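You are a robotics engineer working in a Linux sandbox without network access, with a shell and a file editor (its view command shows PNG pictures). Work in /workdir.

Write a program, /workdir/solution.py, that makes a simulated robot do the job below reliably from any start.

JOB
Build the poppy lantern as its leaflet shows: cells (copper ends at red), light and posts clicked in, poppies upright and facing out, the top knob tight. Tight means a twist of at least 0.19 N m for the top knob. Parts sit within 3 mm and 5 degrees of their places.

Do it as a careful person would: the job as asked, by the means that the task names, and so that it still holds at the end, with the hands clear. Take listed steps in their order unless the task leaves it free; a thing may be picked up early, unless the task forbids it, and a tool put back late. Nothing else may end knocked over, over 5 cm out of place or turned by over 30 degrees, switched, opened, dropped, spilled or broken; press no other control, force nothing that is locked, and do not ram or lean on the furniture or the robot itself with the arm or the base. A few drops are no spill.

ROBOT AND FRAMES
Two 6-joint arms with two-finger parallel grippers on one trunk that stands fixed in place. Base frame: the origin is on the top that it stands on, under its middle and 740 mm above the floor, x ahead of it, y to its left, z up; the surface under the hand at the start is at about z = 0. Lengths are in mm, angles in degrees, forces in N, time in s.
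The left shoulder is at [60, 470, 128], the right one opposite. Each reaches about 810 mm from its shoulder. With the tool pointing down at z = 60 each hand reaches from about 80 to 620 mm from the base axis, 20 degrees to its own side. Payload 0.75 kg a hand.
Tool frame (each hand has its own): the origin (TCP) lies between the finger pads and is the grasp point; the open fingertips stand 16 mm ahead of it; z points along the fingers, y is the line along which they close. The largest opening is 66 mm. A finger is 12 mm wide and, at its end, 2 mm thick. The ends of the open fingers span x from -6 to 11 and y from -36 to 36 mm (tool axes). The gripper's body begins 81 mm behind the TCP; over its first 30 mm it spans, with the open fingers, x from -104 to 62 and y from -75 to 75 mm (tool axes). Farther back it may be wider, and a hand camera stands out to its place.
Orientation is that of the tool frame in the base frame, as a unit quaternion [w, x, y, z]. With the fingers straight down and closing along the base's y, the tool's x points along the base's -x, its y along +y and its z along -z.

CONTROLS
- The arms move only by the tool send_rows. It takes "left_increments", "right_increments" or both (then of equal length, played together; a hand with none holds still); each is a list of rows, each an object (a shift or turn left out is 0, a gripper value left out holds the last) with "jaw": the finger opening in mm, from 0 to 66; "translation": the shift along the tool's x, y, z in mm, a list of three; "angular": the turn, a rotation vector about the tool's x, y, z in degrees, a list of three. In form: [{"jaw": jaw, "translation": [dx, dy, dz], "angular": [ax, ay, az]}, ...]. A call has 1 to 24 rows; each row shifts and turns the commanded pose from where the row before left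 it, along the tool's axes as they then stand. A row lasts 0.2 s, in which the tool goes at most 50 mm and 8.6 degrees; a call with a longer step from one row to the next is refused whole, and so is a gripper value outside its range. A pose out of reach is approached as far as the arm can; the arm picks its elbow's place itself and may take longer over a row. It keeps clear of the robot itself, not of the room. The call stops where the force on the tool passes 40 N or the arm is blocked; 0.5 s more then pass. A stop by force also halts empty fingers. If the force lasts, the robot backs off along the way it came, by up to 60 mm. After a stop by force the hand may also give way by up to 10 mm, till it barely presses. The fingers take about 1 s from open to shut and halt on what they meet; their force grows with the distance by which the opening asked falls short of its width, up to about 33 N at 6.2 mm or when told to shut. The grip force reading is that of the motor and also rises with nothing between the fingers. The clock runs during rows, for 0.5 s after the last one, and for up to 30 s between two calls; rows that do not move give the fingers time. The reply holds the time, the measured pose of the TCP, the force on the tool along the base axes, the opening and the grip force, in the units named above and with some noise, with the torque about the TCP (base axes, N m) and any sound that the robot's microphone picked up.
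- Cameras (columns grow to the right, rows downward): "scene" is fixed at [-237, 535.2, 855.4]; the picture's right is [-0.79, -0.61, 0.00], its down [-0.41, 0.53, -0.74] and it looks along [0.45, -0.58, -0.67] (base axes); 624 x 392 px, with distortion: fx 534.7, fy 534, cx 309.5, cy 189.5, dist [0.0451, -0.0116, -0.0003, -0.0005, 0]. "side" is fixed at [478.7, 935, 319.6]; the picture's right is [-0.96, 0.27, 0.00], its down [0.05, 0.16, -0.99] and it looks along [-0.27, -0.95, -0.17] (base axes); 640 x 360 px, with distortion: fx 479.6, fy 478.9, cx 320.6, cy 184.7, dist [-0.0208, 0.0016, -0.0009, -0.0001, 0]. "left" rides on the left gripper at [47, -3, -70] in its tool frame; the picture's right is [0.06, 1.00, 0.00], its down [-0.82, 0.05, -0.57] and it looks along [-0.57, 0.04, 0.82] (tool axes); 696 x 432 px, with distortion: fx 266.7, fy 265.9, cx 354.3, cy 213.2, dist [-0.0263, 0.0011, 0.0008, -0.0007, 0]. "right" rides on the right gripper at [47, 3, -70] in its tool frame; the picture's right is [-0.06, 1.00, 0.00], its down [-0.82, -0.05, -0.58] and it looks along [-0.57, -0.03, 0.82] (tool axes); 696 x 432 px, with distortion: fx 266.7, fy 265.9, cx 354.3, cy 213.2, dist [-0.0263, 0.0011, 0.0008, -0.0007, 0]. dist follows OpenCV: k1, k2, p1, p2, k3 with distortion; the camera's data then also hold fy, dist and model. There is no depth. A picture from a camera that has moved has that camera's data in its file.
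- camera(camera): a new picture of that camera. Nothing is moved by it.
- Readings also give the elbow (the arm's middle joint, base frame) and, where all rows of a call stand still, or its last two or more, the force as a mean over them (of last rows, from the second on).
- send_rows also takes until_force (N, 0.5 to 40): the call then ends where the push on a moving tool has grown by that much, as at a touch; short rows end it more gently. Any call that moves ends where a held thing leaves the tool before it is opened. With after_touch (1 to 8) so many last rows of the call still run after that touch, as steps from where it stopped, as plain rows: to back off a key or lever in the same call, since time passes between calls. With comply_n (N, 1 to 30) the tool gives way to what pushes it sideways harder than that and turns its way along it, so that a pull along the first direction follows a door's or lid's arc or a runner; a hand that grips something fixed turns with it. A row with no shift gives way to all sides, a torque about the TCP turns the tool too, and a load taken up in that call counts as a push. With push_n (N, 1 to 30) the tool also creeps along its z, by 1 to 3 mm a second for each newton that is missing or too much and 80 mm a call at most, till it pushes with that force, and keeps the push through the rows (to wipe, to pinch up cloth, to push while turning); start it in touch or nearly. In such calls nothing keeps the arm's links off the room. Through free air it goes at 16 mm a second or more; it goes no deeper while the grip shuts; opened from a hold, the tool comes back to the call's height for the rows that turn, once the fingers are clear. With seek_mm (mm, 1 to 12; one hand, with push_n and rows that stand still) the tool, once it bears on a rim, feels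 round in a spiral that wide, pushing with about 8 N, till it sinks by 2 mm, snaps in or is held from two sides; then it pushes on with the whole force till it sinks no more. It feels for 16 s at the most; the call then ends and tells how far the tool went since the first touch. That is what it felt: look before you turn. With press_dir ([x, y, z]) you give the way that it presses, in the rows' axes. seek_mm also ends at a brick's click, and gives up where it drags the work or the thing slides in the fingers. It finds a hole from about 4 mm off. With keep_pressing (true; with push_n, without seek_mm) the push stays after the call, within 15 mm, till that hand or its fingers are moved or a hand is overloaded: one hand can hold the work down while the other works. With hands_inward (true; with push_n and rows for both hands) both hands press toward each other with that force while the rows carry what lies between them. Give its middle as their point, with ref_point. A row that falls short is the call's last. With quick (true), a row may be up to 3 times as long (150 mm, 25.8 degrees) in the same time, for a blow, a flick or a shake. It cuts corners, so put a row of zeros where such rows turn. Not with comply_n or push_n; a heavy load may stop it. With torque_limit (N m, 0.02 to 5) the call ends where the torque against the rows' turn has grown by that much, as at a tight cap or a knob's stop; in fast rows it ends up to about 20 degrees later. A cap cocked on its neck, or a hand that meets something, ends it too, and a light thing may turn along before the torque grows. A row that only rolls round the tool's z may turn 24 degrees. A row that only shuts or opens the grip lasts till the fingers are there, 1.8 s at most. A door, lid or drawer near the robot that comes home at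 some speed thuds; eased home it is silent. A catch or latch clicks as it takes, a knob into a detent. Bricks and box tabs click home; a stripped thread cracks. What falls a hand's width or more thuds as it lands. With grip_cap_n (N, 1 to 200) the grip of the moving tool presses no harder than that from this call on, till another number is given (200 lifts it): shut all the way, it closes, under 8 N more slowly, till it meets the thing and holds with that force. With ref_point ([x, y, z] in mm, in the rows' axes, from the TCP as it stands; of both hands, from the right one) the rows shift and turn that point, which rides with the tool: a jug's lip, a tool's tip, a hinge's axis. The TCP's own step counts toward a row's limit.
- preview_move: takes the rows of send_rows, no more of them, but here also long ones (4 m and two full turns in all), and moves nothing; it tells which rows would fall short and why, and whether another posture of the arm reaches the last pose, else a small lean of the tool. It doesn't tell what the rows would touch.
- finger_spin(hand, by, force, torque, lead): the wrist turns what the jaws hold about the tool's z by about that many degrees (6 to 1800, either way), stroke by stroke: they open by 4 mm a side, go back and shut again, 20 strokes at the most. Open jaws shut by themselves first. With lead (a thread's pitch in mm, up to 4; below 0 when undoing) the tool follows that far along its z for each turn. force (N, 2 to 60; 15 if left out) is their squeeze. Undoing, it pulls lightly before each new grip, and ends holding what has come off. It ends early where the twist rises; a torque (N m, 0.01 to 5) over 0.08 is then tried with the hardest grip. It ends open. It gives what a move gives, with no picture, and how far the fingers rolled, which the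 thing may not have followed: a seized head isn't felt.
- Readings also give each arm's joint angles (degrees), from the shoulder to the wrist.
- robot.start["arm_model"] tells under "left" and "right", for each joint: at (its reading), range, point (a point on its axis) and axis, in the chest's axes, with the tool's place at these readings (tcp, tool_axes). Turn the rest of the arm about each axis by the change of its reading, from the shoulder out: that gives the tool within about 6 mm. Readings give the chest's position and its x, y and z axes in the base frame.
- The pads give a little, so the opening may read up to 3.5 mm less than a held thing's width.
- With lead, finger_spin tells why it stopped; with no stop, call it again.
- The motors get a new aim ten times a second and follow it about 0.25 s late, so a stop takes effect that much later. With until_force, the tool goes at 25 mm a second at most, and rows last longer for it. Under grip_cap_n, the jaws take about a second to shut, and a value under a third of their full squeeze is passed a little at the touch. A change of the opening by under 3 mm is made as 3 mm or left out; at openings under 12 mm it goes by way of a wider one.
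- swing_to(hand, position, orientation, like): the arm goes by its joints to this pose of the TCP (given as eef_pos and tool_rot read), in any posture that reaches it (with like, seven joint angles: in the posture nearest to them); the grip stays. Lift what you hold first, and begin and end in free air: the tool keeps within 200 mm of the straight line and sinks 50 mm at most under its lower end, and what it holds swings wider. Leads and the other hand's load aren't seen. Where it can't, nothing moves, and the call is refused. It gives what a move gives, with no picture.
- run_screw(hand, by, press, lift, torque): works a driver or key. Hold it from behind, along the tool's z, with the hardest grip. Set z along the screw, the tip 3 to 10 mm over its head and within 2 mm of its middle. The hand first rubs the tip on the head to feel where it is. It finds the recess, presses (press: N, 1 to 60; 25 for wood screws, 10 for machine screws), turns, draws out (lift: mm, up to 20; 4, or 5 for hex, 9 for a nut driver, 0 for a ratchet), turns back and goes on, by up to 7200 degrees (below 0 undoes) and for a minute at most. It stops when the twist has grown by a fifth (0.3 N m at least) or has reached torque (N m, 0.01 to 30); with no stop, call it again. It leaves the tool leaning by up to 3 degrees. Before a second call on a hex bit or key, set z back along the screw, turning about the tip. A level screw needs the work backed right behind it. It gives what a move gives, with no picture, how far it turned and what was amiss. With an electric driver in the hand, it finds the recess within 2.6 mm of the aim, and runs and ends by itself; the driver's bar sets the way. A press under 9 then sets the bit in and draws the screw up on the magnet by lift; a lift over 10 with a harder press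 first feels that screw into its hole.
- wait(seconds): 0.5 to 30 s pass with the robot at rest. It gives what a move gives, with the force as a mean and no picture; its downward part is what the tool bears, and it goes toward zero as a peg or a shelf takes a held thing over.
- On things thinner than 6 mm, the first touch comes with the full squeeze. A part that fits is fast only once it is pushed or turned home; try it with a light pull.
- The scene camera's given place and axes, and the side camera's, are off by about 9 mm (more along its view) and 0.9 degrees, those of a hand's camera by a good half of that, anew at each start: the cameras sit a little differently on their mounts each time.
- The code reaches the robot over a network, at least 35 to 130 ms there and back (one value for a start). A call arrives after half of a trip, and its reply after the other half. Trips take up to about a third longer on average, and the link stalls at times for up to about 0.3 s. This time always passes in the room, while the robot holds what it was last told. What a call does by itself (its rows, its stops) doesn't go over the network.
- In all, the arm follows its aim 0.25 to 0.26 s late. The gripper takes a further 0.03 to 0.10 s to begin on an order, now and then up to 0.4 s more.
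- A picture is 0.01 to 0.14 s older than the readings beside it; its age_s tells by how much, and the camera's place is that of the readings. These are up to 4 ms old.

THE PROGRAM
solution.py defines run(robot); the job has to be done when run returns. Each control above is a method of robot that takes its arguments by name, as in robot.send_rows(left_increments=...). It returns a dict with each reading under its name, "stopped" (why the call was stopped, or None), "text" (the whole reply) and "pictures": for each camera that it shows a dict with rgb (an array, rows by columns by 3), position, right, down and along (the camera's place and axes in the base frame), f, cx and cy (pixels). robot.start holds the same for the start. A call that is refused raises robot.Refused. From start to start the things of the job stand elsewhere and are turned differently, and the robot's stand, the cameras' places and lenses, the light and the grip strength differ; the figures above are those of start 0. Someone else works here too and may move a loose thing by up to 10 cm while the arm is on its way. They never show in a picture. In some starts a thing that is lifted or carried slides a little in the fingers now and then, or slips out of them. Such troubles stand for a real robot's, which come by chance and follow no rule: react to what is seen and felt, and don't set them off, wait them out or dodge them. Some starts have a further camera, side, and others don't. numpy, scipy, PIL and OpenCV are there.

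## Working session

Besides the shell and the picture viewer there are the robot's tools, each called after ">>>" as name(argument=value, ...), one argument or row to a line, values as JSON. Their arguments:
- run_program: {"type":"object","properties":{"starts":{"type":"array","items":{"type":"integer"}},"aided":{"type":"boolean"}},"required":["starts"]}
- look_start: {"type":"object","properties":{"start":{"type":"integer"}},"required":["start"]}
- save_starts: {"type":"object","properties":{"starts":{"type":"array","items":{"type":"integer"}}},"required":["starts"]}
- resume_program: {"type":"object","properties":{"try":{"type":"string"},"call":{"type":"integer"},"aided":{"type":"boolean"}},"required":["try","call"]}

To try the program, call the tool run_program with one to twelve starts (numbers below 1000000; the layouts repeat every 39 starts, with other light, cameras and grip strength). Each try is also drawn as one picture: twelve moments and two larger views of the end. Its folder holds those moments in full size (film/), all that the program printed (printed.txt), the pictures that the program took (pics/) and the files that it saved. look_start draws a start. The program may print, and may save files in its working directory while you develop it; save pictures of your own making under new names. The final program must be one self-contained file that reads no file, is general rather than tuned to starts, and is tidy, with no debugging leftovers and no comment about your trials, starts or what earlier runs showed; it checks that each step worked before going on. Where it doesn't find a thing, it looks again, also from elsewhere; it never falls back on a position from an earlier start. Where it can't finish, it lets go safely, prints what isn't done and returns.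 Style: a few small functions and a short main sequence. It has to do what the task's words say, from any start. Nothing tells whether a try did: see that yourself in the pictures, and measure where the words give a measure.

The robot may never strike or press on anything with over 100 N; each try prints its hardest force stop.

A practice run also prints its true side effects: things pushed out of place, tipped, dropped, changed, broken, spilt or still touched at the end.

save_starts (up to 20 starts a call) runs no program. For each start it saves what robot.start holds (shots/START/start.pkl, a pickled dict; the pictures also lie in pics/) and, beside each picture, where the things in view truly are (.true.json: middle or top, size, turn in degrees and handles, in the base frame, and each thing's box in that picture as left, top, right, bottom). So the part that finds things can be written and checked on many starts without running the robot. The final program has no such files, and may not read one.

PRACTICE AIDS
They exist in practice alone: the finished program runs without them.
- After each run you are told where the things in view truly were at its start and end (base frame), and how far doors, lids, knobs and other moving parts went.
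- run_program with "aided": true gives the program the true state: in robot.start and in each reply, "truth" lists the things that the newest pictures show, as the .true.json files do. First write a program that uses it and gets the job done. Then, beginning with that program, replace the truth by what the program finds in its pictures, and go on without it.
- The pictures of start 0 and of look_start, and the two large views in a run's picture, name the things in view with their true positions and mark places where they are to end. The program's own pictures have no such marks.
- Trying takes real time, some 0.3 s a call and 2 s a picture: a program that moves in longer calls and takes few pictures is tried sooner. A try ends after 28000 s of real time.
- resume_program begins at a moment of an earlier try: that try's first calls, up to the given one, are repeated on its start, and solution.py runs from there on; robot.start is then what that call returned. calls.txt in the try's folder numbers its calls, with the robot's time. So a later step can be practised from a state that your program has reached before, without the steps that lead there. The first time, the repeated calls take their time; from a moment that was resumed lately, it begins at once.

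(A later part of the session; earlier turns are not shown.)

```bash
cd /workdir && sed -n 470,940p v/final.py
```

```text
                      + [(x, y, z, 22) for x, z in ((-90, -114), (-68, -124), (-50, -130)) for y in (-9, 9)])
FOREARM_BALLS = np.array([(0, 0, z, r) for z, r in ((0, 40), (50, 28), (90, 26), (130, 26), (170, 28),
                                                    (205, 32), (240, 34))])
UPPER_BALLS = np.array([(0, 0, z, 28) for z in range(60, 301, 48)])
SHOULDER_BALLS = np.array([(0, 0, -8, 65)] + [(85 * np.cos(a), 85 * np.sin(a), z, 30)
                                              for a in np.arange(16) * np.pi / 8 for z in (-120, -63)])
POLE_BALLS = np.array([(*point, 16) for point in lathe((33.5, 12), (33.5, 33), sides=16)] + [(0, 0, 65, 42)]
                      + [(-.2 * z + 15, 0, z, 34) for z in range(100, 560, 40)])


def placed(T, balls):
    return np.c_[apply(T, balls[:, :3]), balls[:, 3]]


def hand_balls(width, load=None):
    """The hand and what it holds, in the tool frame."""
    finger = FINGER_BALLS + [0, width / 2, 0, 0]
    held = [placed(load.grip, load.kind.balls)] if load else []
    return np.vstack([finger, finger * [1, -1, 1, 1], BODY_BALLS, *held])


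def arm_balls(arm, q):
    parts = UPPER_BALLS, FOREARM_BALLS, hand_balls(arm.width, arm.load)
    return np.vstack([placed(T, balls) for T, balls in zip(links(arm.hand, q), parts)])


def column(arm, T, dive):
    """The room that an arm takes to work its way so far down from the tool pose T."""
    heights = np.linspace(20, -dive, int(dive / 25) + 2)
    return np.vstack([arm_balls(arm, inverse(arm.hand, shift(z=z) @ T)) for z in heights]) + (0, 0, 0, 10)


def ball_gap(a, b):
    return (cdist(a[:, :3], b[:, :3]) - a[:, 3:] - b[:, 3]).min()


def travel(a, b):
    return norm((a - b) * (2, 1.5, 1.5, 1.2, 1.2, .5))


class Space:
    """What one arm has to keep clear of: the table, the things on it, the robot itself and some further balls."""

    def __init__(self, arm, things, *balls):
        self.arm = arm
        boxes = [(inv(t.T @ shift(*middle)), half) for t in (PLINTHS, *things) for middle, half in t.kind.boxes]
        self.turns = np.array([T[:3, :3] for T, _ in boxes]).reshape(-1, 3).T
        self.shifts = np.array([T[:3, 3] for T, _ in boxes]).ravel()
        self.halves = np.array([half for _, half in boxes]).ravel()
        self.balls = np.vstack([POLE_BALLS, *(SHOULDER_BALLS + [*p, 0] for p in SHOULDER.values()), *balls])

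    def gap(self, q, body):
        """The least distance from the arm with this hand to anything."""
        upper, fore, tool = links(self.arm.hand, q)
        hand, fore, upper = placed(tool, body), placed(fore, FOREARM_BALLS), placed(upper, UPPER_BALLS)
        balls = np.vstack([hand, fore, upper[3:]])
        own = ball_gap(hand, np.vstack([fore[:-1], upper])) + 14
        return min(self.clearance(balls), (balls[:, 2] - balls[:, 3]).min(), own)

    def clearance(self, balls):
        beyond = np.maximum(np.abs(balls[:, :3] @ self.turns + self.shifts) - self.halves, 0) ** 2
        boxes = np.sqrt(beyond.reshape(len(balls), -1, 3).sum(2).min(1, initial=1e6)) - balls[:, 3]
        return min(boxes.min(), ball_gap(balls, self.balls))

    def passes(self, a, b, body, margin):
        """Whether the joint move from a to b keeps the margin; near its ends their own gaps will do."""
        steps = int(np.abs(b - a) @ [9, 9, 8, 5, 5, 2] / 15) + 2
        first, last = self.gap(a, body), self.gap(b, body)
        for k in np.argsort(np.arange(steps) * .618 % 1):
            q = a + (b - a) * (k + .5) / steps
            need = min(margin, first - 1 + k, last - 1 + steps - 1 - k)
            if self.gap(q, body) < need:
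                return False
        return True

    def raised(self, q, by, body, margin):
        """q with the tool lifted, and drawn in or pushed out as far as the reach and the room demand."""
        T = forward(self.arm.hand, q)
        inward = (SHOULDER[self.arm.hand] - T[:3, 3]) * [1, 1, 0]
        lifted = (self.arm.solve(shift(*(f * inward + by * UP)) @ T) for f in (0, .05, -.08, .1, -.16, .2, .3, -.3))
        return next((p for p in lifted if p is not None and self.gap(p, body) > margin), q)

    def headroom(self, body):
        """How far to lift the tool straight up to get it clear."""
        lifted = {z: self.arm.solve(shift(z=z) @ self.arm.T) for z in range(0, 131, 10)}
        return max(lifted, key=lambda z: -99 if lifted[z] is None else min(self.gap(lifted[z], body), 20))

    def extend(self, ways, q, body, margin):
        """One of the nearest of these ways, carried on to q; None if none of them gets there."""
        nearest = sorted(ways, key=lambda way: sum(map(travel, way, way[1:])) / 2 + travel(way[-1], q))[:3]
        return next((way + [q] for way in nearest if self.passes(way[-1], q, body, margin)), None)

    def route(self, goal, body, margin):
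        """Joint waypoints from where the arm stands to the goal, or None. Ways grow from both ends till they meet."""
        ends, rng = (self.arm.q, goal), np.random.default_rng(0)
        if self.passes(*ends, body, margin):
            return [goal]
        trees = [[[end]] for end in ends]
        for attempt, side in itertools.product(range(100), (0, 1)):
            q = self.raised(ends[side], (40, 80, 130, 200)[attempt % 4], body, margin)
            if attempt > 3:
                q = q + rng.uniform(0, .6) * (ends[1 - side] - q) + rng.normal(0, [20, 12, 16, 25, 20, 40])
            near = in_range(q) and self.gap(q, body) > margin and self.extend(trees[side], q, body, margin)
            if near:
                trees[side].append(near)
                far = self.extend(trees[1 - side], q, body, margin)
                if far:
                    first, second = (far, near) if side else (near, far)
                    return first[1:] + second[-2::-1]
        return None


# ---------------------------------------------------------------- pictures

LINEAR = (np.arange(256, dtype=np.float32) / 255) ** 2.2
COLOURS = 'red', 'blue', 'copper', 'yellow', 'wood', 'dark', 'pale'


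def ramp(x, zero, one):
    return np.clip((x - zero) / (one - zero), 0, 1)


def sample(image, uv, way=cv2.INTER_LINEAR):
    uv = uv.astype(np.float32)
    return cv2.remap(image, uv[..., 0], uv[..., 1], way, borderMode=cv2.BORDER_REPLICATE)


class View:
    """A picture from a hand's camera."""

    def __init__(self, arm, picture):
        self.arm, self.rgb = arm, np.ascontiguousarray(picture['rgb'], np.uint8)
        self.focus = np.array([picture['f'], picture['fy']])
        self.centre, self.dist = np.array([picture['cx'], picture['cy']]), picture['dist']
        axes = Rotation.from_matrix(np.array([picture['right'], picture['down'], picture['along']]).T)
        self.reading = inverse(arm.hand, pose(axes.as_matrix(), picture['position']) @ inv(MOUNT[arm.hand]))
        self.fingers = hand_kind(round(arm.width))
        self.load = [(arm.load.kind, arm.load.grip)] if arm.load else []
        self.place()

    def place(self):
        self.tool = forward(self.arm.hand, self.reading + self.arm.offsets)
        self.T = self.tool @ self.arm.mount

    def anchor(self, shape, T, things):
        """Corrects the camera's pose by a shape that stands at T; tells whether the picture shows it."""
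        fit = Fit(shape, T, (.7, .7, .7, .25, .25, .25), [self], things, (4, 2.5), .01)
        if fit.score > .5:
            self.T, self.tool = T @ inv(fit.T) @ self.T, T @ inv(fit.T) @ self.tool
        return fit.score > .5

    def moved(self, tool):
        """The same camera on an open hand elsewhere, to tell what it would show."""
        view = copy.copy(self)
        view.tool, view.T, view.fingers, view.load = tool, tool @ self.arm.mount, hand_kind(OPEN), []
        return view

    @functools.lru_cache(4)
    def light(self):
        return cv2.LUT(self.rgb, LINEAR)

    def tones(self):
        return np.log(cv2.GaussianBlur(self.rgb.astype(np.float32), (0, 0), .7) + 4)

    def colours(self):
        """How much each pixel has of each of COLOURS, judged against the table's; last, where the sight is free."""
        r, g, b = np.moveaxis(self.tones() - self.arm.wood, 2, 0)
        r, b = r - g, b - g
        grey = ramp(r, -.04, -.1) * ramp(r, -.4, -.3) * ramp(b, .04, .12)
        free = np.ones(g.shape, np.float32)
        for solid in self.fingers.solids[:2] + [apply(grip, s) for kind, grip in self.load for s in kind.solids]:
            corners = self.pixels(apply(inv(self.arm.mount), solid))[0]
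            cv2.fillConvexPoly(free, cv2.convexHull(corners.round().astype(np.int32)), 0)
        colours = dict(red=ramp(r, .25, .5) * ramp(b, -.1, .05), blue=ramp(r, -.3, -.45),
                       copper=ramp(r, .06, .2) * ramp(b, -.05, -.2),
                       yellow=ramp(b + 1.5 * r, -.06, -.2) * ramp(r, .02, -.04) * ramp(g, -.2, .1),
                       wood=ramp(np.hypot(r, b), .14, .07) * ramp(g, -1.1, -.8),
                       dark=grey * ramp(g, -.1, -.35), pale=grey * ramp(g, -.3, 0))
        free = 255 * cv2.erode(free, np.ones((7, 7)))
        return np.dstack([(colours[name] * free).astype(np.uint8) for name in COLOURS] + [free.astype(np.uint8)])

    def colours_at(self, points):
        """The colours at a grid of points; all zero where they are not in the picture."""
        uv, inside = self.pixels(apply(inv(self.T), points))
        return sample(self.colours, uv) * (inside[..., None] / np.float32(255))

    def pixels(self, points):
        """The pixels of points in the camera's frame, and which of them lie in the picture."""
        x, y = (points[..., k] / np.maximum(points[..., 2], 1) for k in (0, 1))
        k1, k2, p1, p2, _ = self.dist
        r = np.minimum(x * x + y * y, 4)
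        gain = 1 + r * (k1 + r * k2)
        uv = np.stack([x * gain + 2 * p1 * x * y + p2 * (r + 2 * x * x),
                       y * gain + 2 * p2 * x * y + p1 * (r + 2 * y * y)], -1) * self.focus + self.centre
        inside = (points[..., 2] > 10) & (uv > 3).all(-1) & (uv < np.array(self.rgb.shape[1::-1]) - 4).all(-1)
        return uv, inside

    def clear(self, points, things, sought=None):
        """Which points neither these things hide, nor the hand, nor its load, unless that is what is sought."""
        free = np.ones(len(points), bool)
        hand = [] if sought is TIPS else [(self.fingers, self.tool)]
        load = [(kind, self.tool @ grip) for kind, grip in self.load if sought not in (kind, FOOT)]
        for kind, T in hand + load + [(t.kind, t.T) for t in things]:
            eye, local = apply(inv(T), self.T[:3, 3]), apply(inv(T), points)
            free &= ~kind.hides(eye, local, .8 if kind is self.fingers else -.3)
        return free

    def outline(self, kind, T, things):
        """Where a thing's edges should show: pixels, normals, weights, and their shift per twist of the thing."""
        seen = inv(self.T) @ T
        i = kind.outline(inv(seen)[:3, 3])
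        i = i[self.pixels(apply(seen, kind.points[i]))[1]]
        i = i[self.clear(apply(T, kind.points[i]), things, kind)]
        points = apply(seen, kind.points[i])
        uv = self.pixels(points)[0]
        along = self.pixels(apply(seen, kind.points[i] + .1 * kind.pieces[i]))[0] - uv
        length = norm(along, axis=1) + 1e-9
        normal = along[:, ::-1] * (1, -1) / length[:, None]
        across = np.c_[normal, -(normal * points[:, :2]).sum(1) / points[:, 2]] * self.focus[0] / points[:, 2:]
        across = across @ seen[:3, :3]
        return uv, normal, np.minimum(1, length / .3), np.c_[across, np.radians(np.cross(kind.points[i], across))]

    def worth(self, kind, T, spread, things):
        """How much the picture can tell of a thing's pose."""
        _, _, weight, moves = self.outline(kind, T, things)
        moves = moves @ motions(spread).T
        return np.linalg.slogdet(np.eye(len(spread)) + moves.T * weight @ moves / 200)[1]

    def edges(self, uv, normal, reach):
        """At which offsets along each normal the picture has edges, and how clear they are, from 0 to 1."""
        t = np.arange(-reach - 1, reach + 1.01, .5)
        line, along = uv[:, None] + t[:, None] * normal[:, None], normal[:, None, ::-1] * (1, -1)
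        profile = sum(sample(self.light(), line + k * along, cv2.INTER_CUBIC) for k in (-1, 0, 1)) / 3
        slope = norm(profile[:, 3:] - profile[:, :-3], axis=2)
        level = norm(profile[:, 4:-1] + profile[:, 1:-4], axis=2) / 2
        before, here, after = slope[:, :-2], slope[:, 1:-1], slope[:, 2:]
        peak = (here > before) & (here >= after)
        offset = t[2:-3] + .25 + .25 * peak * (before - after) / np.where(peak, before - 2 * here + after, -1)
        strength = (here / (.06 * (level + .002) ** .6)) ** 3
        return offset, peak * strength / (1 + strength)


def motions(spread):
    """A spread, given for the six parts of a twist or as a list of twists, as such a list."""
    return np.diag(spread) if np.ndim(spread) == 1 else spread


class Fit:
    """The pose at which a shape's edges best match those in some pictures.

    spread is how far the guess may be off, in its own frame; slack is how far each camera's pose may be.
    """

    def __init__(self, kind, guess, spread, views, things=(), reaches=(8, 4, 2.5), slack=.5):
        prior = np.diag(np.tile(slack * np.array([1, 1, 1, .5, .5, .5]), 1 + len(views)) ** -2.)
        prior[:6, :6] = np.linalg.inv(motions(spread).T @ motions(spread))
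        x = np.zeros(len(prior))
        self.T, self.score, self.seen, self.sure = guess, 0, 0, prior[:6, :6]
        for reach in reaches:
            parts = []
            for k, view in enumerate(views):
                own = slice(6 + 6 * k, 12 + 6 * k)
                uv, normal, weight, moves = view.outline(kind, guess @ twist(x[:6]) @ twist(x[own]), things)
                if len(uv) > 5:
                    J = np.zeros((len(uv), len(x)))
                    J[:, :6] = J[:, own] = moves
                    parts.append((J, weight, *view.edges(uv, normal, reach)))
            if not parts:
                return
            J, weight, offset, strength = map(np.concatenate, zip(*parts))
            step = np.zeros(len(x))
            for blur in np.geomspace(reach / 2, max(.5, reach / 8), 8):
                near = strength * np.exp(-.5 * ((offset - (J @ step)[:, None]) / blur) ** 2)
                found = near.sum(1) + 1e-9
                pull = weight * found / (found + .25)
                weighted = J.T * pull / (2 * blur) ** 2
                H = weighted @ J + prior
                step = np.linalg.solve(H, weighted @ ((near * offset).sum(1) / found) - prior @ x)
            x += step
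        self.T, self.score, self.seen = guess @ twist(x[:6]), pull.sum() / weight.sum(), weight.sum()
        self.sure = np.linalg.inv(np.linalg.inv(H)[:6, :6])

    @property
    def merit(self):
        """How far the share of edges found lies beyond chance."""
        return (self.score - .35) * self.seen ** .5


# ---------------------------------------------------------------- finding things

def span(low, high, count):
    return np.linspace(low, high, count)


def fence(half_x, half_y, z, count=5):
    points = block(span(-half_x, half_x, count), span(-half_y, half_y, count), (z,))
    return points[(np.abs(points[:, :2]) == (half_x, half_y)).any(1)]


class Look:
    """How a thing at rest shows: (colour, weight, points) about its place on the table.

    period is the turn after which it looks the same; rests are the poses it may have about that place;
    spread is how far it may be from one of them.
    """

    def __init__(self, kind, probes, period, spread, rests=(np.eye(4),)):
        self.kind, self.probes, self.period, self.spread, self.rests = kind, probes, period, spread, rests


FLAT = 3, 3, .5, .3, .3, 4
LOOKS = {look.kind: look for look in [
    Look(BASE, [('dark', .8, block(span(-54, 54, 6), span(-54, 54, 6), (26,))), ('dark', -.8, fence(73, 73, 26)),
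                ('red', .4, block((27.7,), (-29, -23, 23, 29), (36,)))], 360, FLAT),
    Look(FRAME, [('dark', 1, np.vstack([fence(47, 47, 6), ring(26, 6, 4)])), ('dark', -.6, square(23, 6)),
                 ('dark', -.6, fence(66, 66, 6))], 90, FLAT),
    Look(ROOF, [('red', 1, block(span(-54, 54, 5), span(-54, 54, 5), (6,))), ('red', -1, fence(69, 69, 6))], 90, FLAT),
    Look(KNOB, [('dark', .6, ring(7, 16, 8)), ('dark', .4, ring(2, 26, 4)), ('dark', -1, ring(22, 16, 12))], 1,
         (3, 3, .5, .3, .3, 10), [turn('z', a) for a in (0, 15, 30)]),
    Look(CELL, [('blue', .6, block(span(-20, 4, 5), (-3, 3), (10,))), ('copper', .5, block((13, 20), (-3, 3), (10,))),
                ('blue', -.6, block((-16, 0), (-14, 14), (10,)))], 360, (3, 3, 3, .01, 6, 4),
         [shift(z=7), shift(z=14)]),
    Look(STICK, [('yellow', 1.5, block(span(-18, 18, 6), (-4, 4), (16,))),
                 ('pale', .4, block(span(-24, 24, 7), (0,), (10,))),
                 ('yellow', -1, np.vstack([block((-33, 33), (0,), (16,)), block((-10, 10), (-16, 16), (16,))]))],
         180, (3, 3, 3, 4, 5, 12), [shift(z=z) @ turn('y', lie) @ turn('z', a) @ shift(z=-35)
                                    for z in (10, 15) for lie in (-91, 91) for a in (0, 22, 45, 67)]),
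    Look(POST, [('red', 1, block(span(-52, 38, 9), (-3, 3), (12,))),
                ('red', -1, block(span(-40, 40, 5), (-17, 17), (12,)))],
         180, (5, 3, 5, 2, 2, 2), [shift(z=7.5) @ turn('y', lie) @ shift(z=-47) for lie in (-90, 90)]),
    Look(STAND, [('pale', 1, block(span(-102, -22, 4), span(-66, 66, 5), (6,))),
                 ('pale', -1, fence(74, 84, 6) - (45, 0, 0)), ('red', .3, block((0,), POST_SOCKETS, (60,)))],
         360, FLAT),
    Look(RACK, [('pale', .3, fence(64, 45, 6)), ('pale', 1, block(RACK_SLOTS, (-34, 0, 34), (95,))),
                ('wood', -1, fence(60, 42, 6)), ('pale', -.5, fence(85, 62, 6)),
                ('pale', -.7, block((-72, -36, 0, 36, 72), (-34, 34), (95,)))], 180, FLAT),
    Look(LEAFLET, [('pale', 1, block((9,), span(-204, 204, 15), (6,))),
                   ('pale', -1, block((-8,), span(-190, 190, 9), (6,))),
                   ('pale', -.3, block((6,), (-220, 220), (6,)))], 360, (3, 5, 1, .3, 1, 2), [turn('y', 25)])]}


class Chart:
    """The colours that some pictures agree on, over a part of the table."""
    CELL, RIM = 3, 75

    def __init__(self, views, low, high):
        self.views, self.layers = views, {}
        axes = [np.arange(a - self.CELL * self.RIM, b + self.CELL * self.RIM, self.CELL) for a, b in zip(low, high)]
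        self.grid = np.dstack(np.meshgrid(*axes, 0., indexing='ij'))
        self.places = self.grid[self.RIM:-self.RIM, self.RIM:-self.RIM]

    def layer(self, colour, z):
        if z not in self.layers:
            points, total = self.grid + (0, 0, z), 0
            for view in self.views:
                near = 9e4 / ((points - view.T[:3, 3]) ** 2).sum(2, keepdims=True)
                total = total + view.colours_at(points) * np.minimum(near, 2).astype(np.float32)
            self.layers[z] = np.moveaxis(total[..., :-1] / (total[..., -1:] + .02), 2, 0).copy()
        return self.layers[z][COLOURS.index(colour)]

    def places_like(self, look, count):
        """The best matching places for a look, as (score, pose on the table)."""
        rows, columns = self.places.shape[:2]
        best, yaws = np.full((rows, columns), -9, np.float32), np.zeros((rows, columns))
        for yaw in range(0, look.period, 4):
            score = np.zeros_like(best)
            for colour, weight, points in look.probes:
                cells = (apply(turn('z', yaw), points)[:, :2] / self.CELL).round().astype(int) + self.RIM
                score += weight / len(points) * sum(self.layer(colour, z)[i:i + rows, j:j + columns]
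                                                    for (i, j), z in zip(cells, points[:, 2]))
            yaws[score > best] = yaw
            best = np.maximum(best, score)
        peaks = np.argwhere(best == ndimage.maximum_filter(best, 9))
        peaks = sorted(map(tuple, peaks), key=lambda at: -best[at])[:count]
        return [(best[at], shift(*self.places[at]) @ turn('z', yaws[at])) for at in peaks]


def table_tone(views):
    """The colour of the table in these pictures: the commonest one on it."""
    points = block(span(80, 440, 40), span(-450, 200, 60), (0,))
    tones = []
    for view in views:
        uv, inside = view.pixels(apply(inv(view.T), points))
        tones.append(sample(view.tones(), uv[None])[0, inside & view.clear(points, ())])
    tones = np.vstack(tones)
    hue = tones[:, ::2] - tones[:, 1:2]
    warm = hue[:, 0] - hue[:, 1] > .2
    return np.median(tones[warm & (norm(hue - np.median(hue[warm], 0), axis=1) < .08)], 0)


def best_views(kind, T, views, things, count=4):
    """The pictures that show most of a shape."""
    return sorted(views, key=lambda view: -view.outline(kind, T, things)[2].sum())[:count]


def best_fit(kind, guesses, spread, views, things=(), shaken=0, **options):
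    """The best fit from these guesses, each also shaken a few times by its spread."""
    rng, ways = np.random.default_rng(0), motions(spread)
    guesses = [*guesses] + [T @ twist(rng.normal(0, .6, len(ways)) @ ways) for T in guesses for _ in range(shaken)]
    return max((Fit(kind, T, spread, views, things, **options) for T in guesses),
               key=lambda fit: fit.merit)


def wide_fit(kind, guesses, spread, views, things, reach, **options):
    """The best fit from the few of many guesses that look best at a first glance."""
    rough = [Fit(kind, T, spread, views, things, (reach,), **options) for T in guesses]
    return best_fit(kind, [fit.T for fit in sorted(rough, key=lambda fit: -fit.merit)[:10]], spread, views, things,
                    shaken=1, **options)


def find(kind, chart, things, count=1, riders=()):
    """Up to count things of this kind in the chart's pictures, apart from those known; riders may stand on them."""
    look, found = LOOKS[kind], []
    for match, place in chart.places_like(look, count + 2):
        if match > .5:
            guesses = [place @ rest for rest in look.rests]
            blockers = things + [Thing(rider, place @ T) for rider, T in riders]
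            views = best_views(kind, guesses[0], chart.views, blockers)
            fit = best_fit(kind, guesses, look.spread, views, blockers, shaken=8 // len(guesses))
            found += [(match + fit.score, Thing(kind, fit.T))] * int(fit.score > .46)
    chosen = []
    for merit, thing in sorted(found, key=lambda pair: -pair[0]):
        if merit > 1.05 and all(norm(thing.middle - t.middle) > 12 for t in things + chosen if t.kind is kind):
            chosen.append(thing)
    return chosen[:count]


def tint(view, colour, points, things):
    """How much of a colour a picture shows at these points, and how many of them it shows."""
    return view.colours_at(points[None])[0, view.clear(points, things)].sum(0)[[COLOURS.index(colour), -1]]


COPPER = block((13, 17, 21), (0,), (0,))
POPPY = block((0,), span(-14, 14, 5), span(50, 70, 5))


def facing(thing, views, things):
    """Above 0 where a cell's copper end, a pane's poppy or a flat of the stick's foot shows at +x, else below 0."""
    if thing.kind is STICK:
        flat, corner = (Fit(FOOT, thing.T @ turn('z', spin), (.3, .3, .3, .1, .1, 4), views,
                            things + [Thing(SHAFT, thing.T)], (2.5, 2), .1) for spin in (0, 45))
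        return flat.merit - corner.merit
    sums = np.full((2, 2), (0, 1.))
    for view, (side, half) in itertools.product(views, enumerate(QUARTERS[::2])):
        if thing.kind is PANE:
            toward = apply(inv(thing.T @ half), view.T[:3, 3]) - POPPY.mean(0)
            sums[side] += tint(view, 'red', apply(thing.T, POPPY), things) * max(0, toward[0] / norm(toward) - .15)
        elif thing.kind is CELL:
            sums[side] += tint(view, 'copper', apply(thing.T @ half, COPPER), things)
    front, back = (sums[:, 0] + .3) / sums[:, 1]
    return front - back


def table_edge(chart):
    """The y at which the table ends on the right."""
    x, y = chart.grid[:, 0, 0], chart.grid[0, :, 1]
    wood = chart.layer('wood', 0)[(x > 200) & (x < 480)].mean(0)
    return y[np.argmin(np.cumsum(wood[y < -450] - .25))]


# ---------------------------------------------------------------- calibration

TABLE = (-30, -620), (600, 260)
JOINT_ERROR, MOUNT_ERROR = [1.5, 1.5, 1.5, 3, 3, 3], [5, 5, 5, .5, .5, .5]


def sight_base(view, near):
    """The base as one uncalibrated picture shows it, within 15 cm of a place."""
    chart = Chart([view], near[:2] - 150, near[:2] + 150)
    (_, place), = chart.places_like(LOOKS[BASE], 1)
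```

```bash
cd /workdir && sed -n 940,1380p v/final.py
```

```text
    (_, place), = chart.places_like(LOOKS[BASE], 1)
    return best_fit(BASE, [place, place @ QUARTERS[1]], (6, 6, 10, 3, 3, 4), [view], shaken=2,
                    reaches=(14, 8, 4, 2.5), slack=.01)


def sight_tips(views):
    """The point between the open fingertips, in the frame of the camera that took these pictures."""
    fits = [best_fit(TIPS, [view.tool], (1.5, 2, 1.5, .3, .3, .3), [view], shaken=4, slack=.01) for view in views]
    return np.median([apply(inv(view.T) @ fit.T, FINGERTIP) for view, fit in zip(views, fits)], 0)


def adjust(arms, sights, tips, base):
    """Sets the arms' joint offsets and camera mounts so that all sights agree; returns the base's pose."""
    terms = []
    for view, fit in sights:
        quarter = turn('z', 90 * round(heading((inv(base) @ fit.T)[:2, 0]) / 90))
        noise = np.linalg.inv(fit.sure) + np.diag([.2, .2, .2, .07, .07, .07]) ** 2
        terms.append((view, inv(fit.T) @ view.T, quarter, np.linalg.inv(np.linalg.cholesky(noise))))
    spread = np.r_[40, 40, 10, np.tile(JOINT_ERROR + MOUNT_ERROR, len(arms))]

    def misfit(x):
        for arm, own in zip(arms, x[3:].reshape(-1, 12)):
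            arm.offsets, arm.mount = own[:6], MOUNT[arm.hand] @ twist(own[6:])
        T = base @ shift(*x[:2]) @ turn('z', x[2])
        for view, *_ in terms:
            view.place()
        return np.concatenate([W @ untwist(seen @ inv(view.T) @ T @ Q) for view, seen, Q, W in terms]
                              + [(apply(arm.mount, tip) - FINGERTIP) / (.5, .07, .7) for arm, tip in tips]
                              + [x / spread])

    x = least_squares(misfit, np.zeros(len(spread)), loss='soft_l1', x_scale=spread, max_nfev=25).x
    misfit(x)
    return base @ shift(*x[:2]) @ turn('z', x[2])


def calibrate(arms, views, base):
    """Calibrates the arms on pictures of the base; tells whether enough of them show it."""
    sights, tips = [(view, sight_base(view, base[:3, 3])) for view in views], []
    for _ in range(2):
        sights = [(view, fit) for view, fit in sights if fit.score > .58 and fit.seen > 100]
        if any(sum(view.arm is arm for view, _ in sights) < 6 for arm in arms):
            return False
        base = adjust(arms, sights, tips, base)
        for view in views:
            view.place()
        tips = [(arm, sight_tips([view for view in views if view.arm is arm])) for arm in arms]
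        sights = [(view, Fit(BASE, base, (3, 3, 3, 1, 1, 1), [view], reaches=(10, 5, 2.5), slack=.01))
                  for view in views]
    return True


# ---------------------------------------------------------------- moving about and looking

PARK = {'left': shift(300, 400, 300) @ DOWN, 'right': shift(320, -400, 290) @ DOWN}
OVERVIEW = {'right': [(330, -420, 90), (290, -300, 90), (340, -200, 90), (210, -90, 90), (180, -130, -90),
                      (340, -190, -90), (280, -280, -90)],
            'left': [(330, 140, -90), (200, 80, -90), (280, 60, 90)]}
SIGHTS = {'right': [(360, -430), (170, -330), (360, -230), (170, -170), (330, -60)],
          'left': [(170, 0), (360, 40), (250, 120)]}
UNSEEN = Kind('unseen', [block((60, 700), (-400, 400), (0, 130)), block((200, 700), (-600, 600), (0, 130)),
                         block((530, 800), (-600, 700), (0, 280)), block((-400, 900), (-900, -560), (0, 900))],
              step=999)
BEYOND = Kind('beyond', [block((150, 800), (250, 800), (0, 70)), block((520, 800), (200, 800), (0, 280))], step=999)
SEATS = {(STAND, POST): [(shift(0, y, 19), 12) for y in POST_SOCKETS],
         (RACK, PANE): [(shift(x, 0, 5.5), 14) for x in RACK_SLOTS],
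         (BASE, CELL): [(shift(0, y, 36) @ turn('y', -7), 15) for y in (-26, 26)],
         (BASE, STICK): [(shift(z=26.5), 12)],
         (BASE, POST): [(Q @ shift(46, 46, 26), 12) for Q in QUARTERS],
         (BASE, PANE): [(Q @ shift(46, 0, 27), 102) for Q in QUARTERS],
         (BASE, FRAME): [(shift(z=120.4), 9)],
         (BASE, ROOF): [(shift(z=125.1), 27)],
         (BASE, KNOB): [(shift(z=167.5), 3)]}
COUNTS = {CELL: 2, STICK: 1, POST: 4, PANE: 4, FRAME: 1, ROOF: 1, KNOB: 1}
FAR = 3, 3, 1.5, .4, .4, 4
SPREADS = {BASE: FLAT, STAND: FAR, RACK: FAR, FRAME: FAR, ROOF: FAR, KNOB: (3, 3, 1.5, .3, .3, 10),
           CELL: (3, 3, 2, .01, 4, 4), STICK: (3, 3, 3, 4, 4, 12), POST: (1.5, 1.5, .7, .8, .8, 3),
           PANE: (1, 1, .5, .4, 1.5, 1)}
VARIANTS = {PANE: [shift(x) @ turn('y', lean) for x in (-4, 0, 4) for lean in (-3, 0, 3)],
            KNOB: [shift(z=z) @ turn('z', angle) for z in (0, -3, -6) for angle in (0, 15, 30)]}


def nudged(T, kind, step):
    """Poses near T, shifted level and turned about the thing's middle."""
    middle = apply(T, kind.middle)
    return [shift(*middle + (x, y, 0)) @ turn('z', angle) @ shift(*-middle) @ T
            for x, y, angle in 2.3 * step * block(range(-2, 3), range(-2, 3), (-1, 0, 1))]


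def ground(thing):
    """Puts a lying thing that seems to be sunk in the table onto it."""
    lowest = {CELL: 6.5, STICK: 9.2, POST: 7.5}.get(thing.kind, 0)
    thing.T = shift(z=max(0, lowest - thing.middle[2])) @ thing.T


def view_pose(point, distance, bearing, slope, roll, aside):
    """The tool pose whose camera sees a point from that bearing and slope, so many degrees aside of the tool's z."""
    return (shift(*point) @ turn('z', bearing) @ turn('y', slope) @ DOWN @ turn('z', roll) @ shift(z=-distance)
            @ turn('y', aside) @ shift(-47, 0, 70))


class Bench:
    """The two arms, and what is known of the things on the table."""

    def __init__(self, robot):
        self.robot, self.arms = robot, [Arm(robot, 'right'), Arm(robot, 'left')]
        self.things, self.rng = [Thing(UNSEEN, np.eye(4))], np.random.default_rng(0)
        self.surveys = self.setbacks = 0

    def other(self, arm):
        return self.arms[arm is self.arms[0]]

    def of_kind(self, kind):
        return [t for t in self.things if t.kind is kind]

    def besides(self, thing):
        return [t for t in self.things if t is not thing]

    def empty_seats(self, kind, carriers, apart_from=None):
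        seats = [Seat(carrier, place, depth) for carrier in self.things if carrier.kind in carriers
                 for place, depth in SEATS.get((carrier.kind, kind), ())]
        taken = [t.T[:3, 3] for t in self.of_kind(kind) if t is not apart_from]
        return [seat for seat in seats if all(norm(place - seat.T[:3, 3]) > 10 for place in taken)]

    def reach(self, arm, T, dive=0):
        """Moves the tool to T, if there is a free way and room to go so far down from there; tells whether it did."""
        goal, other = arm.solve(T), arm_balls(self.other(arm), self.other(arm).q)
        if goal is None or ball_gap(column(arm, T, dive), other) < 15:
            return False
        space, body = Space(arm, self.things, other), hand_balls(arm.width, arm.load)
        way = space.route(goal, body, 20) or space.route(goal, body, 11)
        if way:
            arm.glide(way)
        return bool(way)

    def retire(self, arm):
        if arm.adrift:
            arm.resync()
        return self.reach(arm, PARK[arm.hand])

    def go(self, arm, T, dive):
        """Moves the tool to T, to go so far down from there; the other arm makes way if need be."""
        if not (self.reach(arm, T, dive) or self.retire(self.other(arm)) and self.reach(arm, T, dive)):
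            raise Trouble(f'the {arm.hand} arm has no free way')

    def park(self):
        for arm in [arm for arm in self.arms if not self.retire(arm)]:
            self.retire(arm)

    def viewpoints(self, arm, point, count, distances, slopes, asides=(16, 16), dive=0):
        """Tool poses, with their joint angles, that show the point and leave the other arm room to dive."""
        space, found = Space(arm, self.things, column(self.other(arm), self.other(arm).T, dive)), []
        body = hand_balls(arm.width if arm.load else OPEN, arm.load)
        for _ in range(100 * count):
            T = view_pose(point, *self.rng.uniform(*np.transpose([distances, (-180, 180), slopes, (-60, 60), asides])))
            q = arm.solve(T)
            if q is not None and space.gap(q, body) > 25:
                eye = (T @ arm.mount)[:3, 3]
                if not any(t.kind.hides(apply(inv(t.T), eye), apply(inv(t.T), [point]))[0]
                           for t in self.things if t.kind is not UNSEEN):
                    found.append((T, q))
            if len(found) == count:
                break
        return found

    def tour(self, arm, poses):
        """Pictures from those of these tool poses that the arm gets to."""
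        return [arm.peek() for T in poses if self.reach(arm, T)]

    def overview(self, arm):
        self.park()
        views = self.tour(arm, (shift(x, y, 270) @ turn('z', yaw) @ DOWN for x, y, yaw in OVERVIEW[arm.hand]))
        arm.wood = table_tone(views)
        return views

    def circle(self, arm, point, count=8):
        """Pictures of a point from postures that differ as much as they can."""
        choice = self.viewpoints(arm, point, 150, (200, 330), (0, 50))
        chosen = sorted(choice, key=lambda c: travel(c[1], arm.q))[:1]
        while len(chosen) < min(count, len(choice)):
            chosen.append(max(choice, key=lambda c: min(travel(c[1], q) for _, q in chosen)))
        return self.tour(arm, (T for T, _ in sorted(chosen, key=lambda c: -c[1][5])))

    def roam(self, arm):
        """Pictures of the arm's side of the table, from places drawn afresh."""
        self.park()
        choices = (self.viewpoints(arm, np.array([x, y, 0]), 6, (300, 400), (0, 40)) for x, y in SIGHTS[arm.hand])
        return self.tour(arm, (min(choice, key=lambda c: travel(c[1], arm.q))[0] for choice in choices if choice))

    def learn_arms(self):
        """Calibrates the arms on the base; returns the pictures that show the whole table."""
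        views, close = [], []
        for _ in range(3):
            for arm in self.arms:
                views += self.overview(arm)
                (_, base), = Chart([v for v in views if v.arm is self.arms[0]], *TABLE).places_like(LOOKS[BASE], 1)
                close += self.circle(arm, base[:3, 3] + 21 * UP)
            if calibrate(self.arms, views + close, base):
                return views
        raise Trouble('the cameras could not be calibrated')

    def riders(self, carrier):
        return [t for t in self.things if t.seat and t.seat.carrier is carrier]

    def fixtures(self, thing):
        """The parts that are fitted to a thing for good and show well."""
        return [t for t in self.riders(thing) if t.home and t.kind in (POST, FRAME, ROOF)]

    def shape(self, thing):
        parts = [(t.kind, t.seat.place) for t in self.fixtures(thing)]
        return assembly([(thing.kind, np.eye(4))] + parts) if parts else thing.kind

    def blockers(self, thing, viewer=None):
        """What may hide a thing."""
        hands = [Thing(hand_kind(round(arm.width)), arm.T) for arm in self.arms if arm is not viewer]
        loads = [Thing(arm.load.kind, arm.T @ arm.load.grip) for arm in self.arms if arm.load not in (None, thing)]
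        return [t for t in self.besides(thing) if t not in self.fixtures(thing)] + hands + loads

    def move(self, thing, T):
        for rider in self.riders(thing):
            rider.T = T @ inv(thing.T) @ rider.T
        thing.T = T

    def locate(self, thing, views, scale=1.):
        """Corrects a thing's pose by these pictures; tells whether they show it."""
        shape, spread, blockers = self.shape(thing), scale * np.array(SPREADS[thing.kind]), self.blockers(thing)
        guesses = [thing.T]
        if thing.seat and scale == 1:
            guesses += [thing.seat.T @ variant for variant in VARIANTS.get(thing.kind, ())]
        fit = best_fit(shape, guesses, spread, views, blockers, shaken=8 // len(guesses))
        around = thing.T
        for enough in (.62, .5) if scale == 1 else ():
            if fit.score < enough:
                wide = wide_fit(shape, nudged(around, thing.kind, spread[0]), spread, views, blockers, 14)
                fit, around = wide if wide.score > fit.score + .04 and wide.seen > .7 * fit.seen else fit, wide.T
        if fit.score < .5 or fit.seen < 20:
            return False
        self.move(thing, fit.T)
        ground(thing)
        return True

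    def count(self, kind):
        return len(self.of_kind(kind) + [arm for arm in self.arms if arm.load and arm.load.kind is kind])

    def missing(self, kind):
        return COUNTS[kind] - sum(t.home for t in self.of_kind(kind))

    def search_seats(self, kind, carrier, views):
        """Looks in a carrier's empty seats for missing things of a kind; at first they are expected there."""
        found = []
        for seat in self.empty_seats(kind, (carrier,)) if self.count(kind) < COUNTS[kind] else ():
            guesses = [seat.T @ variant for variant in VARIANTS.get(kind, [np.eye(4)])]
            near = best_views(kind, seat.T, views, self.things)
            fit = best_fit(kind, guesses, SPREADS[kind], near, self.things, 3 // len(guesses), reaches=(5, 3, 2.5))
            found += [(fit.score, Thing(kind, fit.T, seat))] * int(fit.score > (.53 if self.surveys else .42))
        found = [thing for _, thing in sorted(found, key=lambda pair: -pair[0])][:COUNTS[kind] - self.count(kind)]
        self.things += found
        return found

    def find_carrier(self, kind, chart):
        """Finds the base, the stand or the rack, which takes along what it carries."""
        for known in self.of_kind(kind):
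            if not self.locate(known, best_views(kind, known.T, chart.views, self.besides(known))):
                riders = [(t.kind, t.seat.place) for t in self.riders(known)]
                for found in find(kind, chart, [], riders=riders):
                    twins = [found.T @ Q for Q in QUARTERS[::2 if kind is RACK else 4]]
                    self.move(known, max(twins, key=lambda T: T[:3, 0] @ known.T[:3, 0]))
        if not self.of_kind(kind):
            riders = [(PANE, place) for place, _ in SEATS.get((kind, PANE), ()) if kind is RACK]
            self.things += find(kind, chart, self.things, riders=riders)

    def take_stock(self, views):
        """Finds in these pictures the carriers and all parts that lie loose."""
        chart = Chart(views, *TABLE)
        self.things = [t for t in self.things if t.kind not in (UNSEEN, *COUNTS) or t.seat and t.seat.carrier]
        if not self.things:
            self.things = [Thing(WALL, shift(y=table_edge(chart))), Thing(BEYOND, np.eye(4))]
        for kind in BASE, STAND, RACK:
            self.find_carrier(kind, chart)
        if not self.of_kind(LEAFLET):
            self.things += find(LEAFLET, chart, self.things)
        self.search_seats(POST, STAND, views)
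        panes = self.search_seats(PANE, RACK, views)
        poppies = [facing(pane, views, self.besides(pane)) for pane in panes]
        for pane, poppy in zip(panes, poppies):
            pane.orient(poppy + np.mean(poppies))
        for kind in ROOF, FRAME, KNOB, CELL, STICK, POST:
            if self.count(kind) < COUNTS[kind]:
                self.things += find(kind, chart, self.things, COUNTS[kind] - self.count(kind))
        if self.surveys:
            for thing in self.search_seats(next(filter(self.missing, COUNTS), KNOB), BASE, views):
                thing.home = thing.kind is KNOB
        for thing in self.things:
            ground(thing)

    def survey(self):
        """Finds everything on the table anew; the first time, calibrates the arms too."""
        self.park()
        self.things.append(Thing(UNSEEN, np.eye(4)))
        self.take_stock([view for arm in self.arms for view in self.roam(arm)] if self.surveys else self.learn_arms())
        self.surveys += 1

    def surveyed(self):
        """Whether everything is found, or at least the base, with more looking unlikely to help."""
        complete = all(self.count(kind) == COUNTS.get(kind, 1) for kind in (*LOOKS, PANE))
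        return complete or self.surveys > 3 and self.of_kind(BASE)


# ---------------------------------------------------------------- choosing grasps

LEANS = 0, -15, 15, -30, 30, -45, 45, -60, 60
LYING = turn('y', -90)
HOVER = 55


def turns(axis, angles):
    return [turn(axis, angle) for angle in angles]


def grasps(points, frames, leans, beyond, across=3, extra=0):
    """Tool poses from above, the fingertips so far beyond a point, each with a cost; the first point is best."""
    return [(shift(*point) @ frame @ turn('y', lean) @ DOWN @ shift(-across, 0, beyond - 15 - abs(lean) / 30),
             extra + norm(np.subtract(point, points[0])) / 8) for point in points for frame in frames for lean in leans]


class Part:
    """How a kind of thing is handled.

    dip is how far the fingers go down around it; twins are the turns that leave it the same;
    rests are its poses when it is set down on the table for a new grasp;
    press is the force with which it is felt into its seat; spin is how far it may turn about its z in the fingers.
    """

    def __init__(self, kind, width, dip, grasps, twins, rests=(), press=0, spin=0):
        self.kind, self.width, self.dip, self.grasps, self.twins, self.rests = kind, width, dip, grasps, twins, rests
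        self.press, self.spin, self.opening = press, spin, max(width + 11, 17)
        self.body = hand_balls(self.opening)


def crosswise(rolls):
    return [turn('z', roll) @ inv(LYING) @ half for roll in rolls for half in QUARTERS[::2]]


EIGHTHS = turns('z', range(0, 360, 45))
PARTS = {part.kind: part for part in [
    Part(CELL, 14, 15, grasps(block((0, -6, 6, -12, 12), (0,), (0,)), QUARTERS[::2], LEANS[:7], 4.5),
         turns('x', (0, -11, 11, -22, 22, -33, 33)), [E @ shift(z=7) for E in EIGHTHS]),
    Part(STICK, 18, 19, grasps(block((0,), (0,), (42, 50, 30)), crosswise((0, -14, 14)), LEANS, 5.5)
         + grasps(block((0,), (0,), (42, 30)), crosswise((-27, 27)), LEANS, 3.5, extra=4)
         + grasps(block((0,), (0,), (6, 17, 53)), crosswise((-29, 29)), LEANS[:3], 1.5, extra=8),
         QUARTERS, [E @ shift(z=10) @ turn('y', -91.5) @ shift(z=-30) for E in EIGHTHS], 22, 8),
    Part(POST, 16, 34, grasps([(0, 0, 82)], QUARTERS[:1], LEANS, 11) + grasps([(0, 0, 66)], crosswise((0,)), LEANS, 5),
         QUARTERS, [E @ shift(z=8) @ LYING @ shift(z=-46) for E in EIGHTHS], 22),
    Part(PANE, 3, 22, grasps(block((0,), (0, -12, 12), (83,)), QUARTERS[1::2], LEANS, 10), QUARTERS[:1],
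         [E @ shift(-38, 0, 1.5) @ turn('y', 55) for E in EIGHTHS]),
    Part(FRAME, 21, 25, grasps([(0, 0, 17)], turns('z', (0, 22, 45, 68)), LEANS[:7], 6), QUARTERS, QUARTERS[:1], 9, 2),
    Part(ROOF, 28, 16, grasps([(0, 0, 32.5)], turns('z', (0, 22, 45, 68)), LEANS[:7], 6), QUARTERS, QUARTERS[:1], 9, 2),
    Part(KNOB, 24, 25, grasps([(0, 0, 14.5)], [turn('z', 22.5)], LEANS, 7, 0), EIGHTHS, QUARTERS[:1])]}


def topside(thing):
    """The roll of a round thing that brings its upper side to +x, where its grasps come from."""
    return turn('z', heading(thing.T[2, :2]) if thing.kind is STICK else 0)


def strain(q, T):
    """How awkward a posture is: by the tool's lean, a stretched elbow and joints near their ends."""
    near = np.maximum(0, 15 - np.minimum(q - LOWEST, HIGHEST - q))
    return 6 * (1 + T[2, 2]) + max(0, 45 - q[2]) / 12 + near.sum() / 10 + abs(q[3]) / 90 + abs(q[5]) / 400


class Planner:
    """Finds the arm and the grasp that take a thing to a seat, if need be by way of another place."""

    def __init__(self, bench, thing):
        self.bench, self.thing, self.part = bench, thing, PARTS[thing.kind]
        self.spaces = {arm: Space(arm, bench.besides(thing)) for arm in bench.arms}
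        self.spin = topside(thing)
        self.grasps = [self.spin @ G for G, _ in self.part.grasps]
        self.extras = [extra for _, extra in self.part.grasps] + [0]
        self.holds = list(itertools.product(bench.arms, range(len(self.grasps))))
        if thing.grip is None:
            self.here = self.options(thing.T, thing.seat.depth if thing.seat else 0, self.holds)
        else:
            self.here = {(arm, len(self.grasps)): (0, np.eye(4)) for arm in bench.arms if arm.load is thing}
            self.grasps.append(inv(thing.grip))

    def cost(self, arm, T, depth):
        """What it costs to come straight down to the tool pose T; infinite without reach or room."""
        way, gaps = [], []
        for z in 0, 8, self.part.dip, depth + 25, max(HOVER, depth + 30):
            way.append(arm.solve(shift(z=z) @ T))
            if way[-1] is None:
                return np.inf
        for q in way + [way[3] - RUN_UP]:
            gaps.append(self.spaces[arm].gap(q, self.part.body))
            if gaps[-1] < (2 if len(gaps) > 1 else -1):
                return np.inf
        failures = sum(not apart(T, stop, 60, 20) for stop in arm.failures)
        return strain(way[0], T) + max(0, 1 - gaps[0]) + max(0, 8 - min(gaps[1:])) / 2 + 15 * failures

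    def options(self, T, depth, holds):
        """For each hold (arm, grasp's index) that works with the thing at T: its cost and the best twin."""
        found = {}
        for arm, k in holds:
            cost, i = min((self.cost(arm, T @ S @ self.grasps[k], depth), i) for i, S in enumerate(self.part.twins))
            if cost < np.inf:
                found[arm, k] = cost + self.extras[k] / 2, self.part.twins[i]
        return found

    def spots(self, drop):
        """Free places on the table to let go of the thing from that height: near each arm and between them."""
        kind, space = self.thing.kind, self.spaces[self.bench.arms[0]]
        spots, radius = block(span(130, 450, 17), span(-380, 160, 28), (drop,)), max(norm(kind.half[:2]), kind.half[2])
        room = np.array([space.clearance(np.array([[x, y, 5, radius]])) for x, y, _ in spots])
        chosen = {np.argmax(np.minimum(room, 45) - norm(spots - (x, y, 0), axis=1) / 6)
                  for x, y in ((230, -120), (330, -280), (200, 20))}
        return [Seat(None, shift(*spots[k]) @ rest @ inv(self.spin), 10)
                for k in chosen if room[k] > 8 for rest in self.part.rests]

    def stations(self, drop):
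        """Places from which the thing can be grasped anew; a pane stays upright."""
        if self.thing.kind is not PANE:
            return self.bench.empty_seats(self.thing.kind, (STAND,)) + self.spots(drop)
        seats = self.bench.empty_seats(PANE, (BASE, RACK))
        flipped = [Seat(seat.carrier, seat.place @ QUARTERS[2], seat.depth) for seat in seats]
        return flipped + [seat for seat in seats if seat.on is RACK]

    def doubt(self, seat):
        """What a seat costs because it is narrow, or because the thing has failed to go in near it."""
        return 3 * (seat.on in (STAND, RACK)) + 5 * sum(norm(seat.T[:3, 3] - place) < 60 for place in self.thing.misses)

    def direct(self, seat, extra=0):
        """The moves straight to a seat, each as cost, hold, seat and twin."""
        return [(self.here[h][0] + 1.5 * cost + self.doubt(seat) + extra, h, seat, twin)
                for h, (cost, twin) in self.options(seat.T, seat.depth, self.here).items()]

    def detours(self, seats, drop):
        """The moves to a station, with what it costs to go on from there."""
        here, finish, moves = self.here, {}, []
        for seat in seats:
            for h, (cost, _) in self.options(seat.T, seat.depth, self.holds).items():
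```

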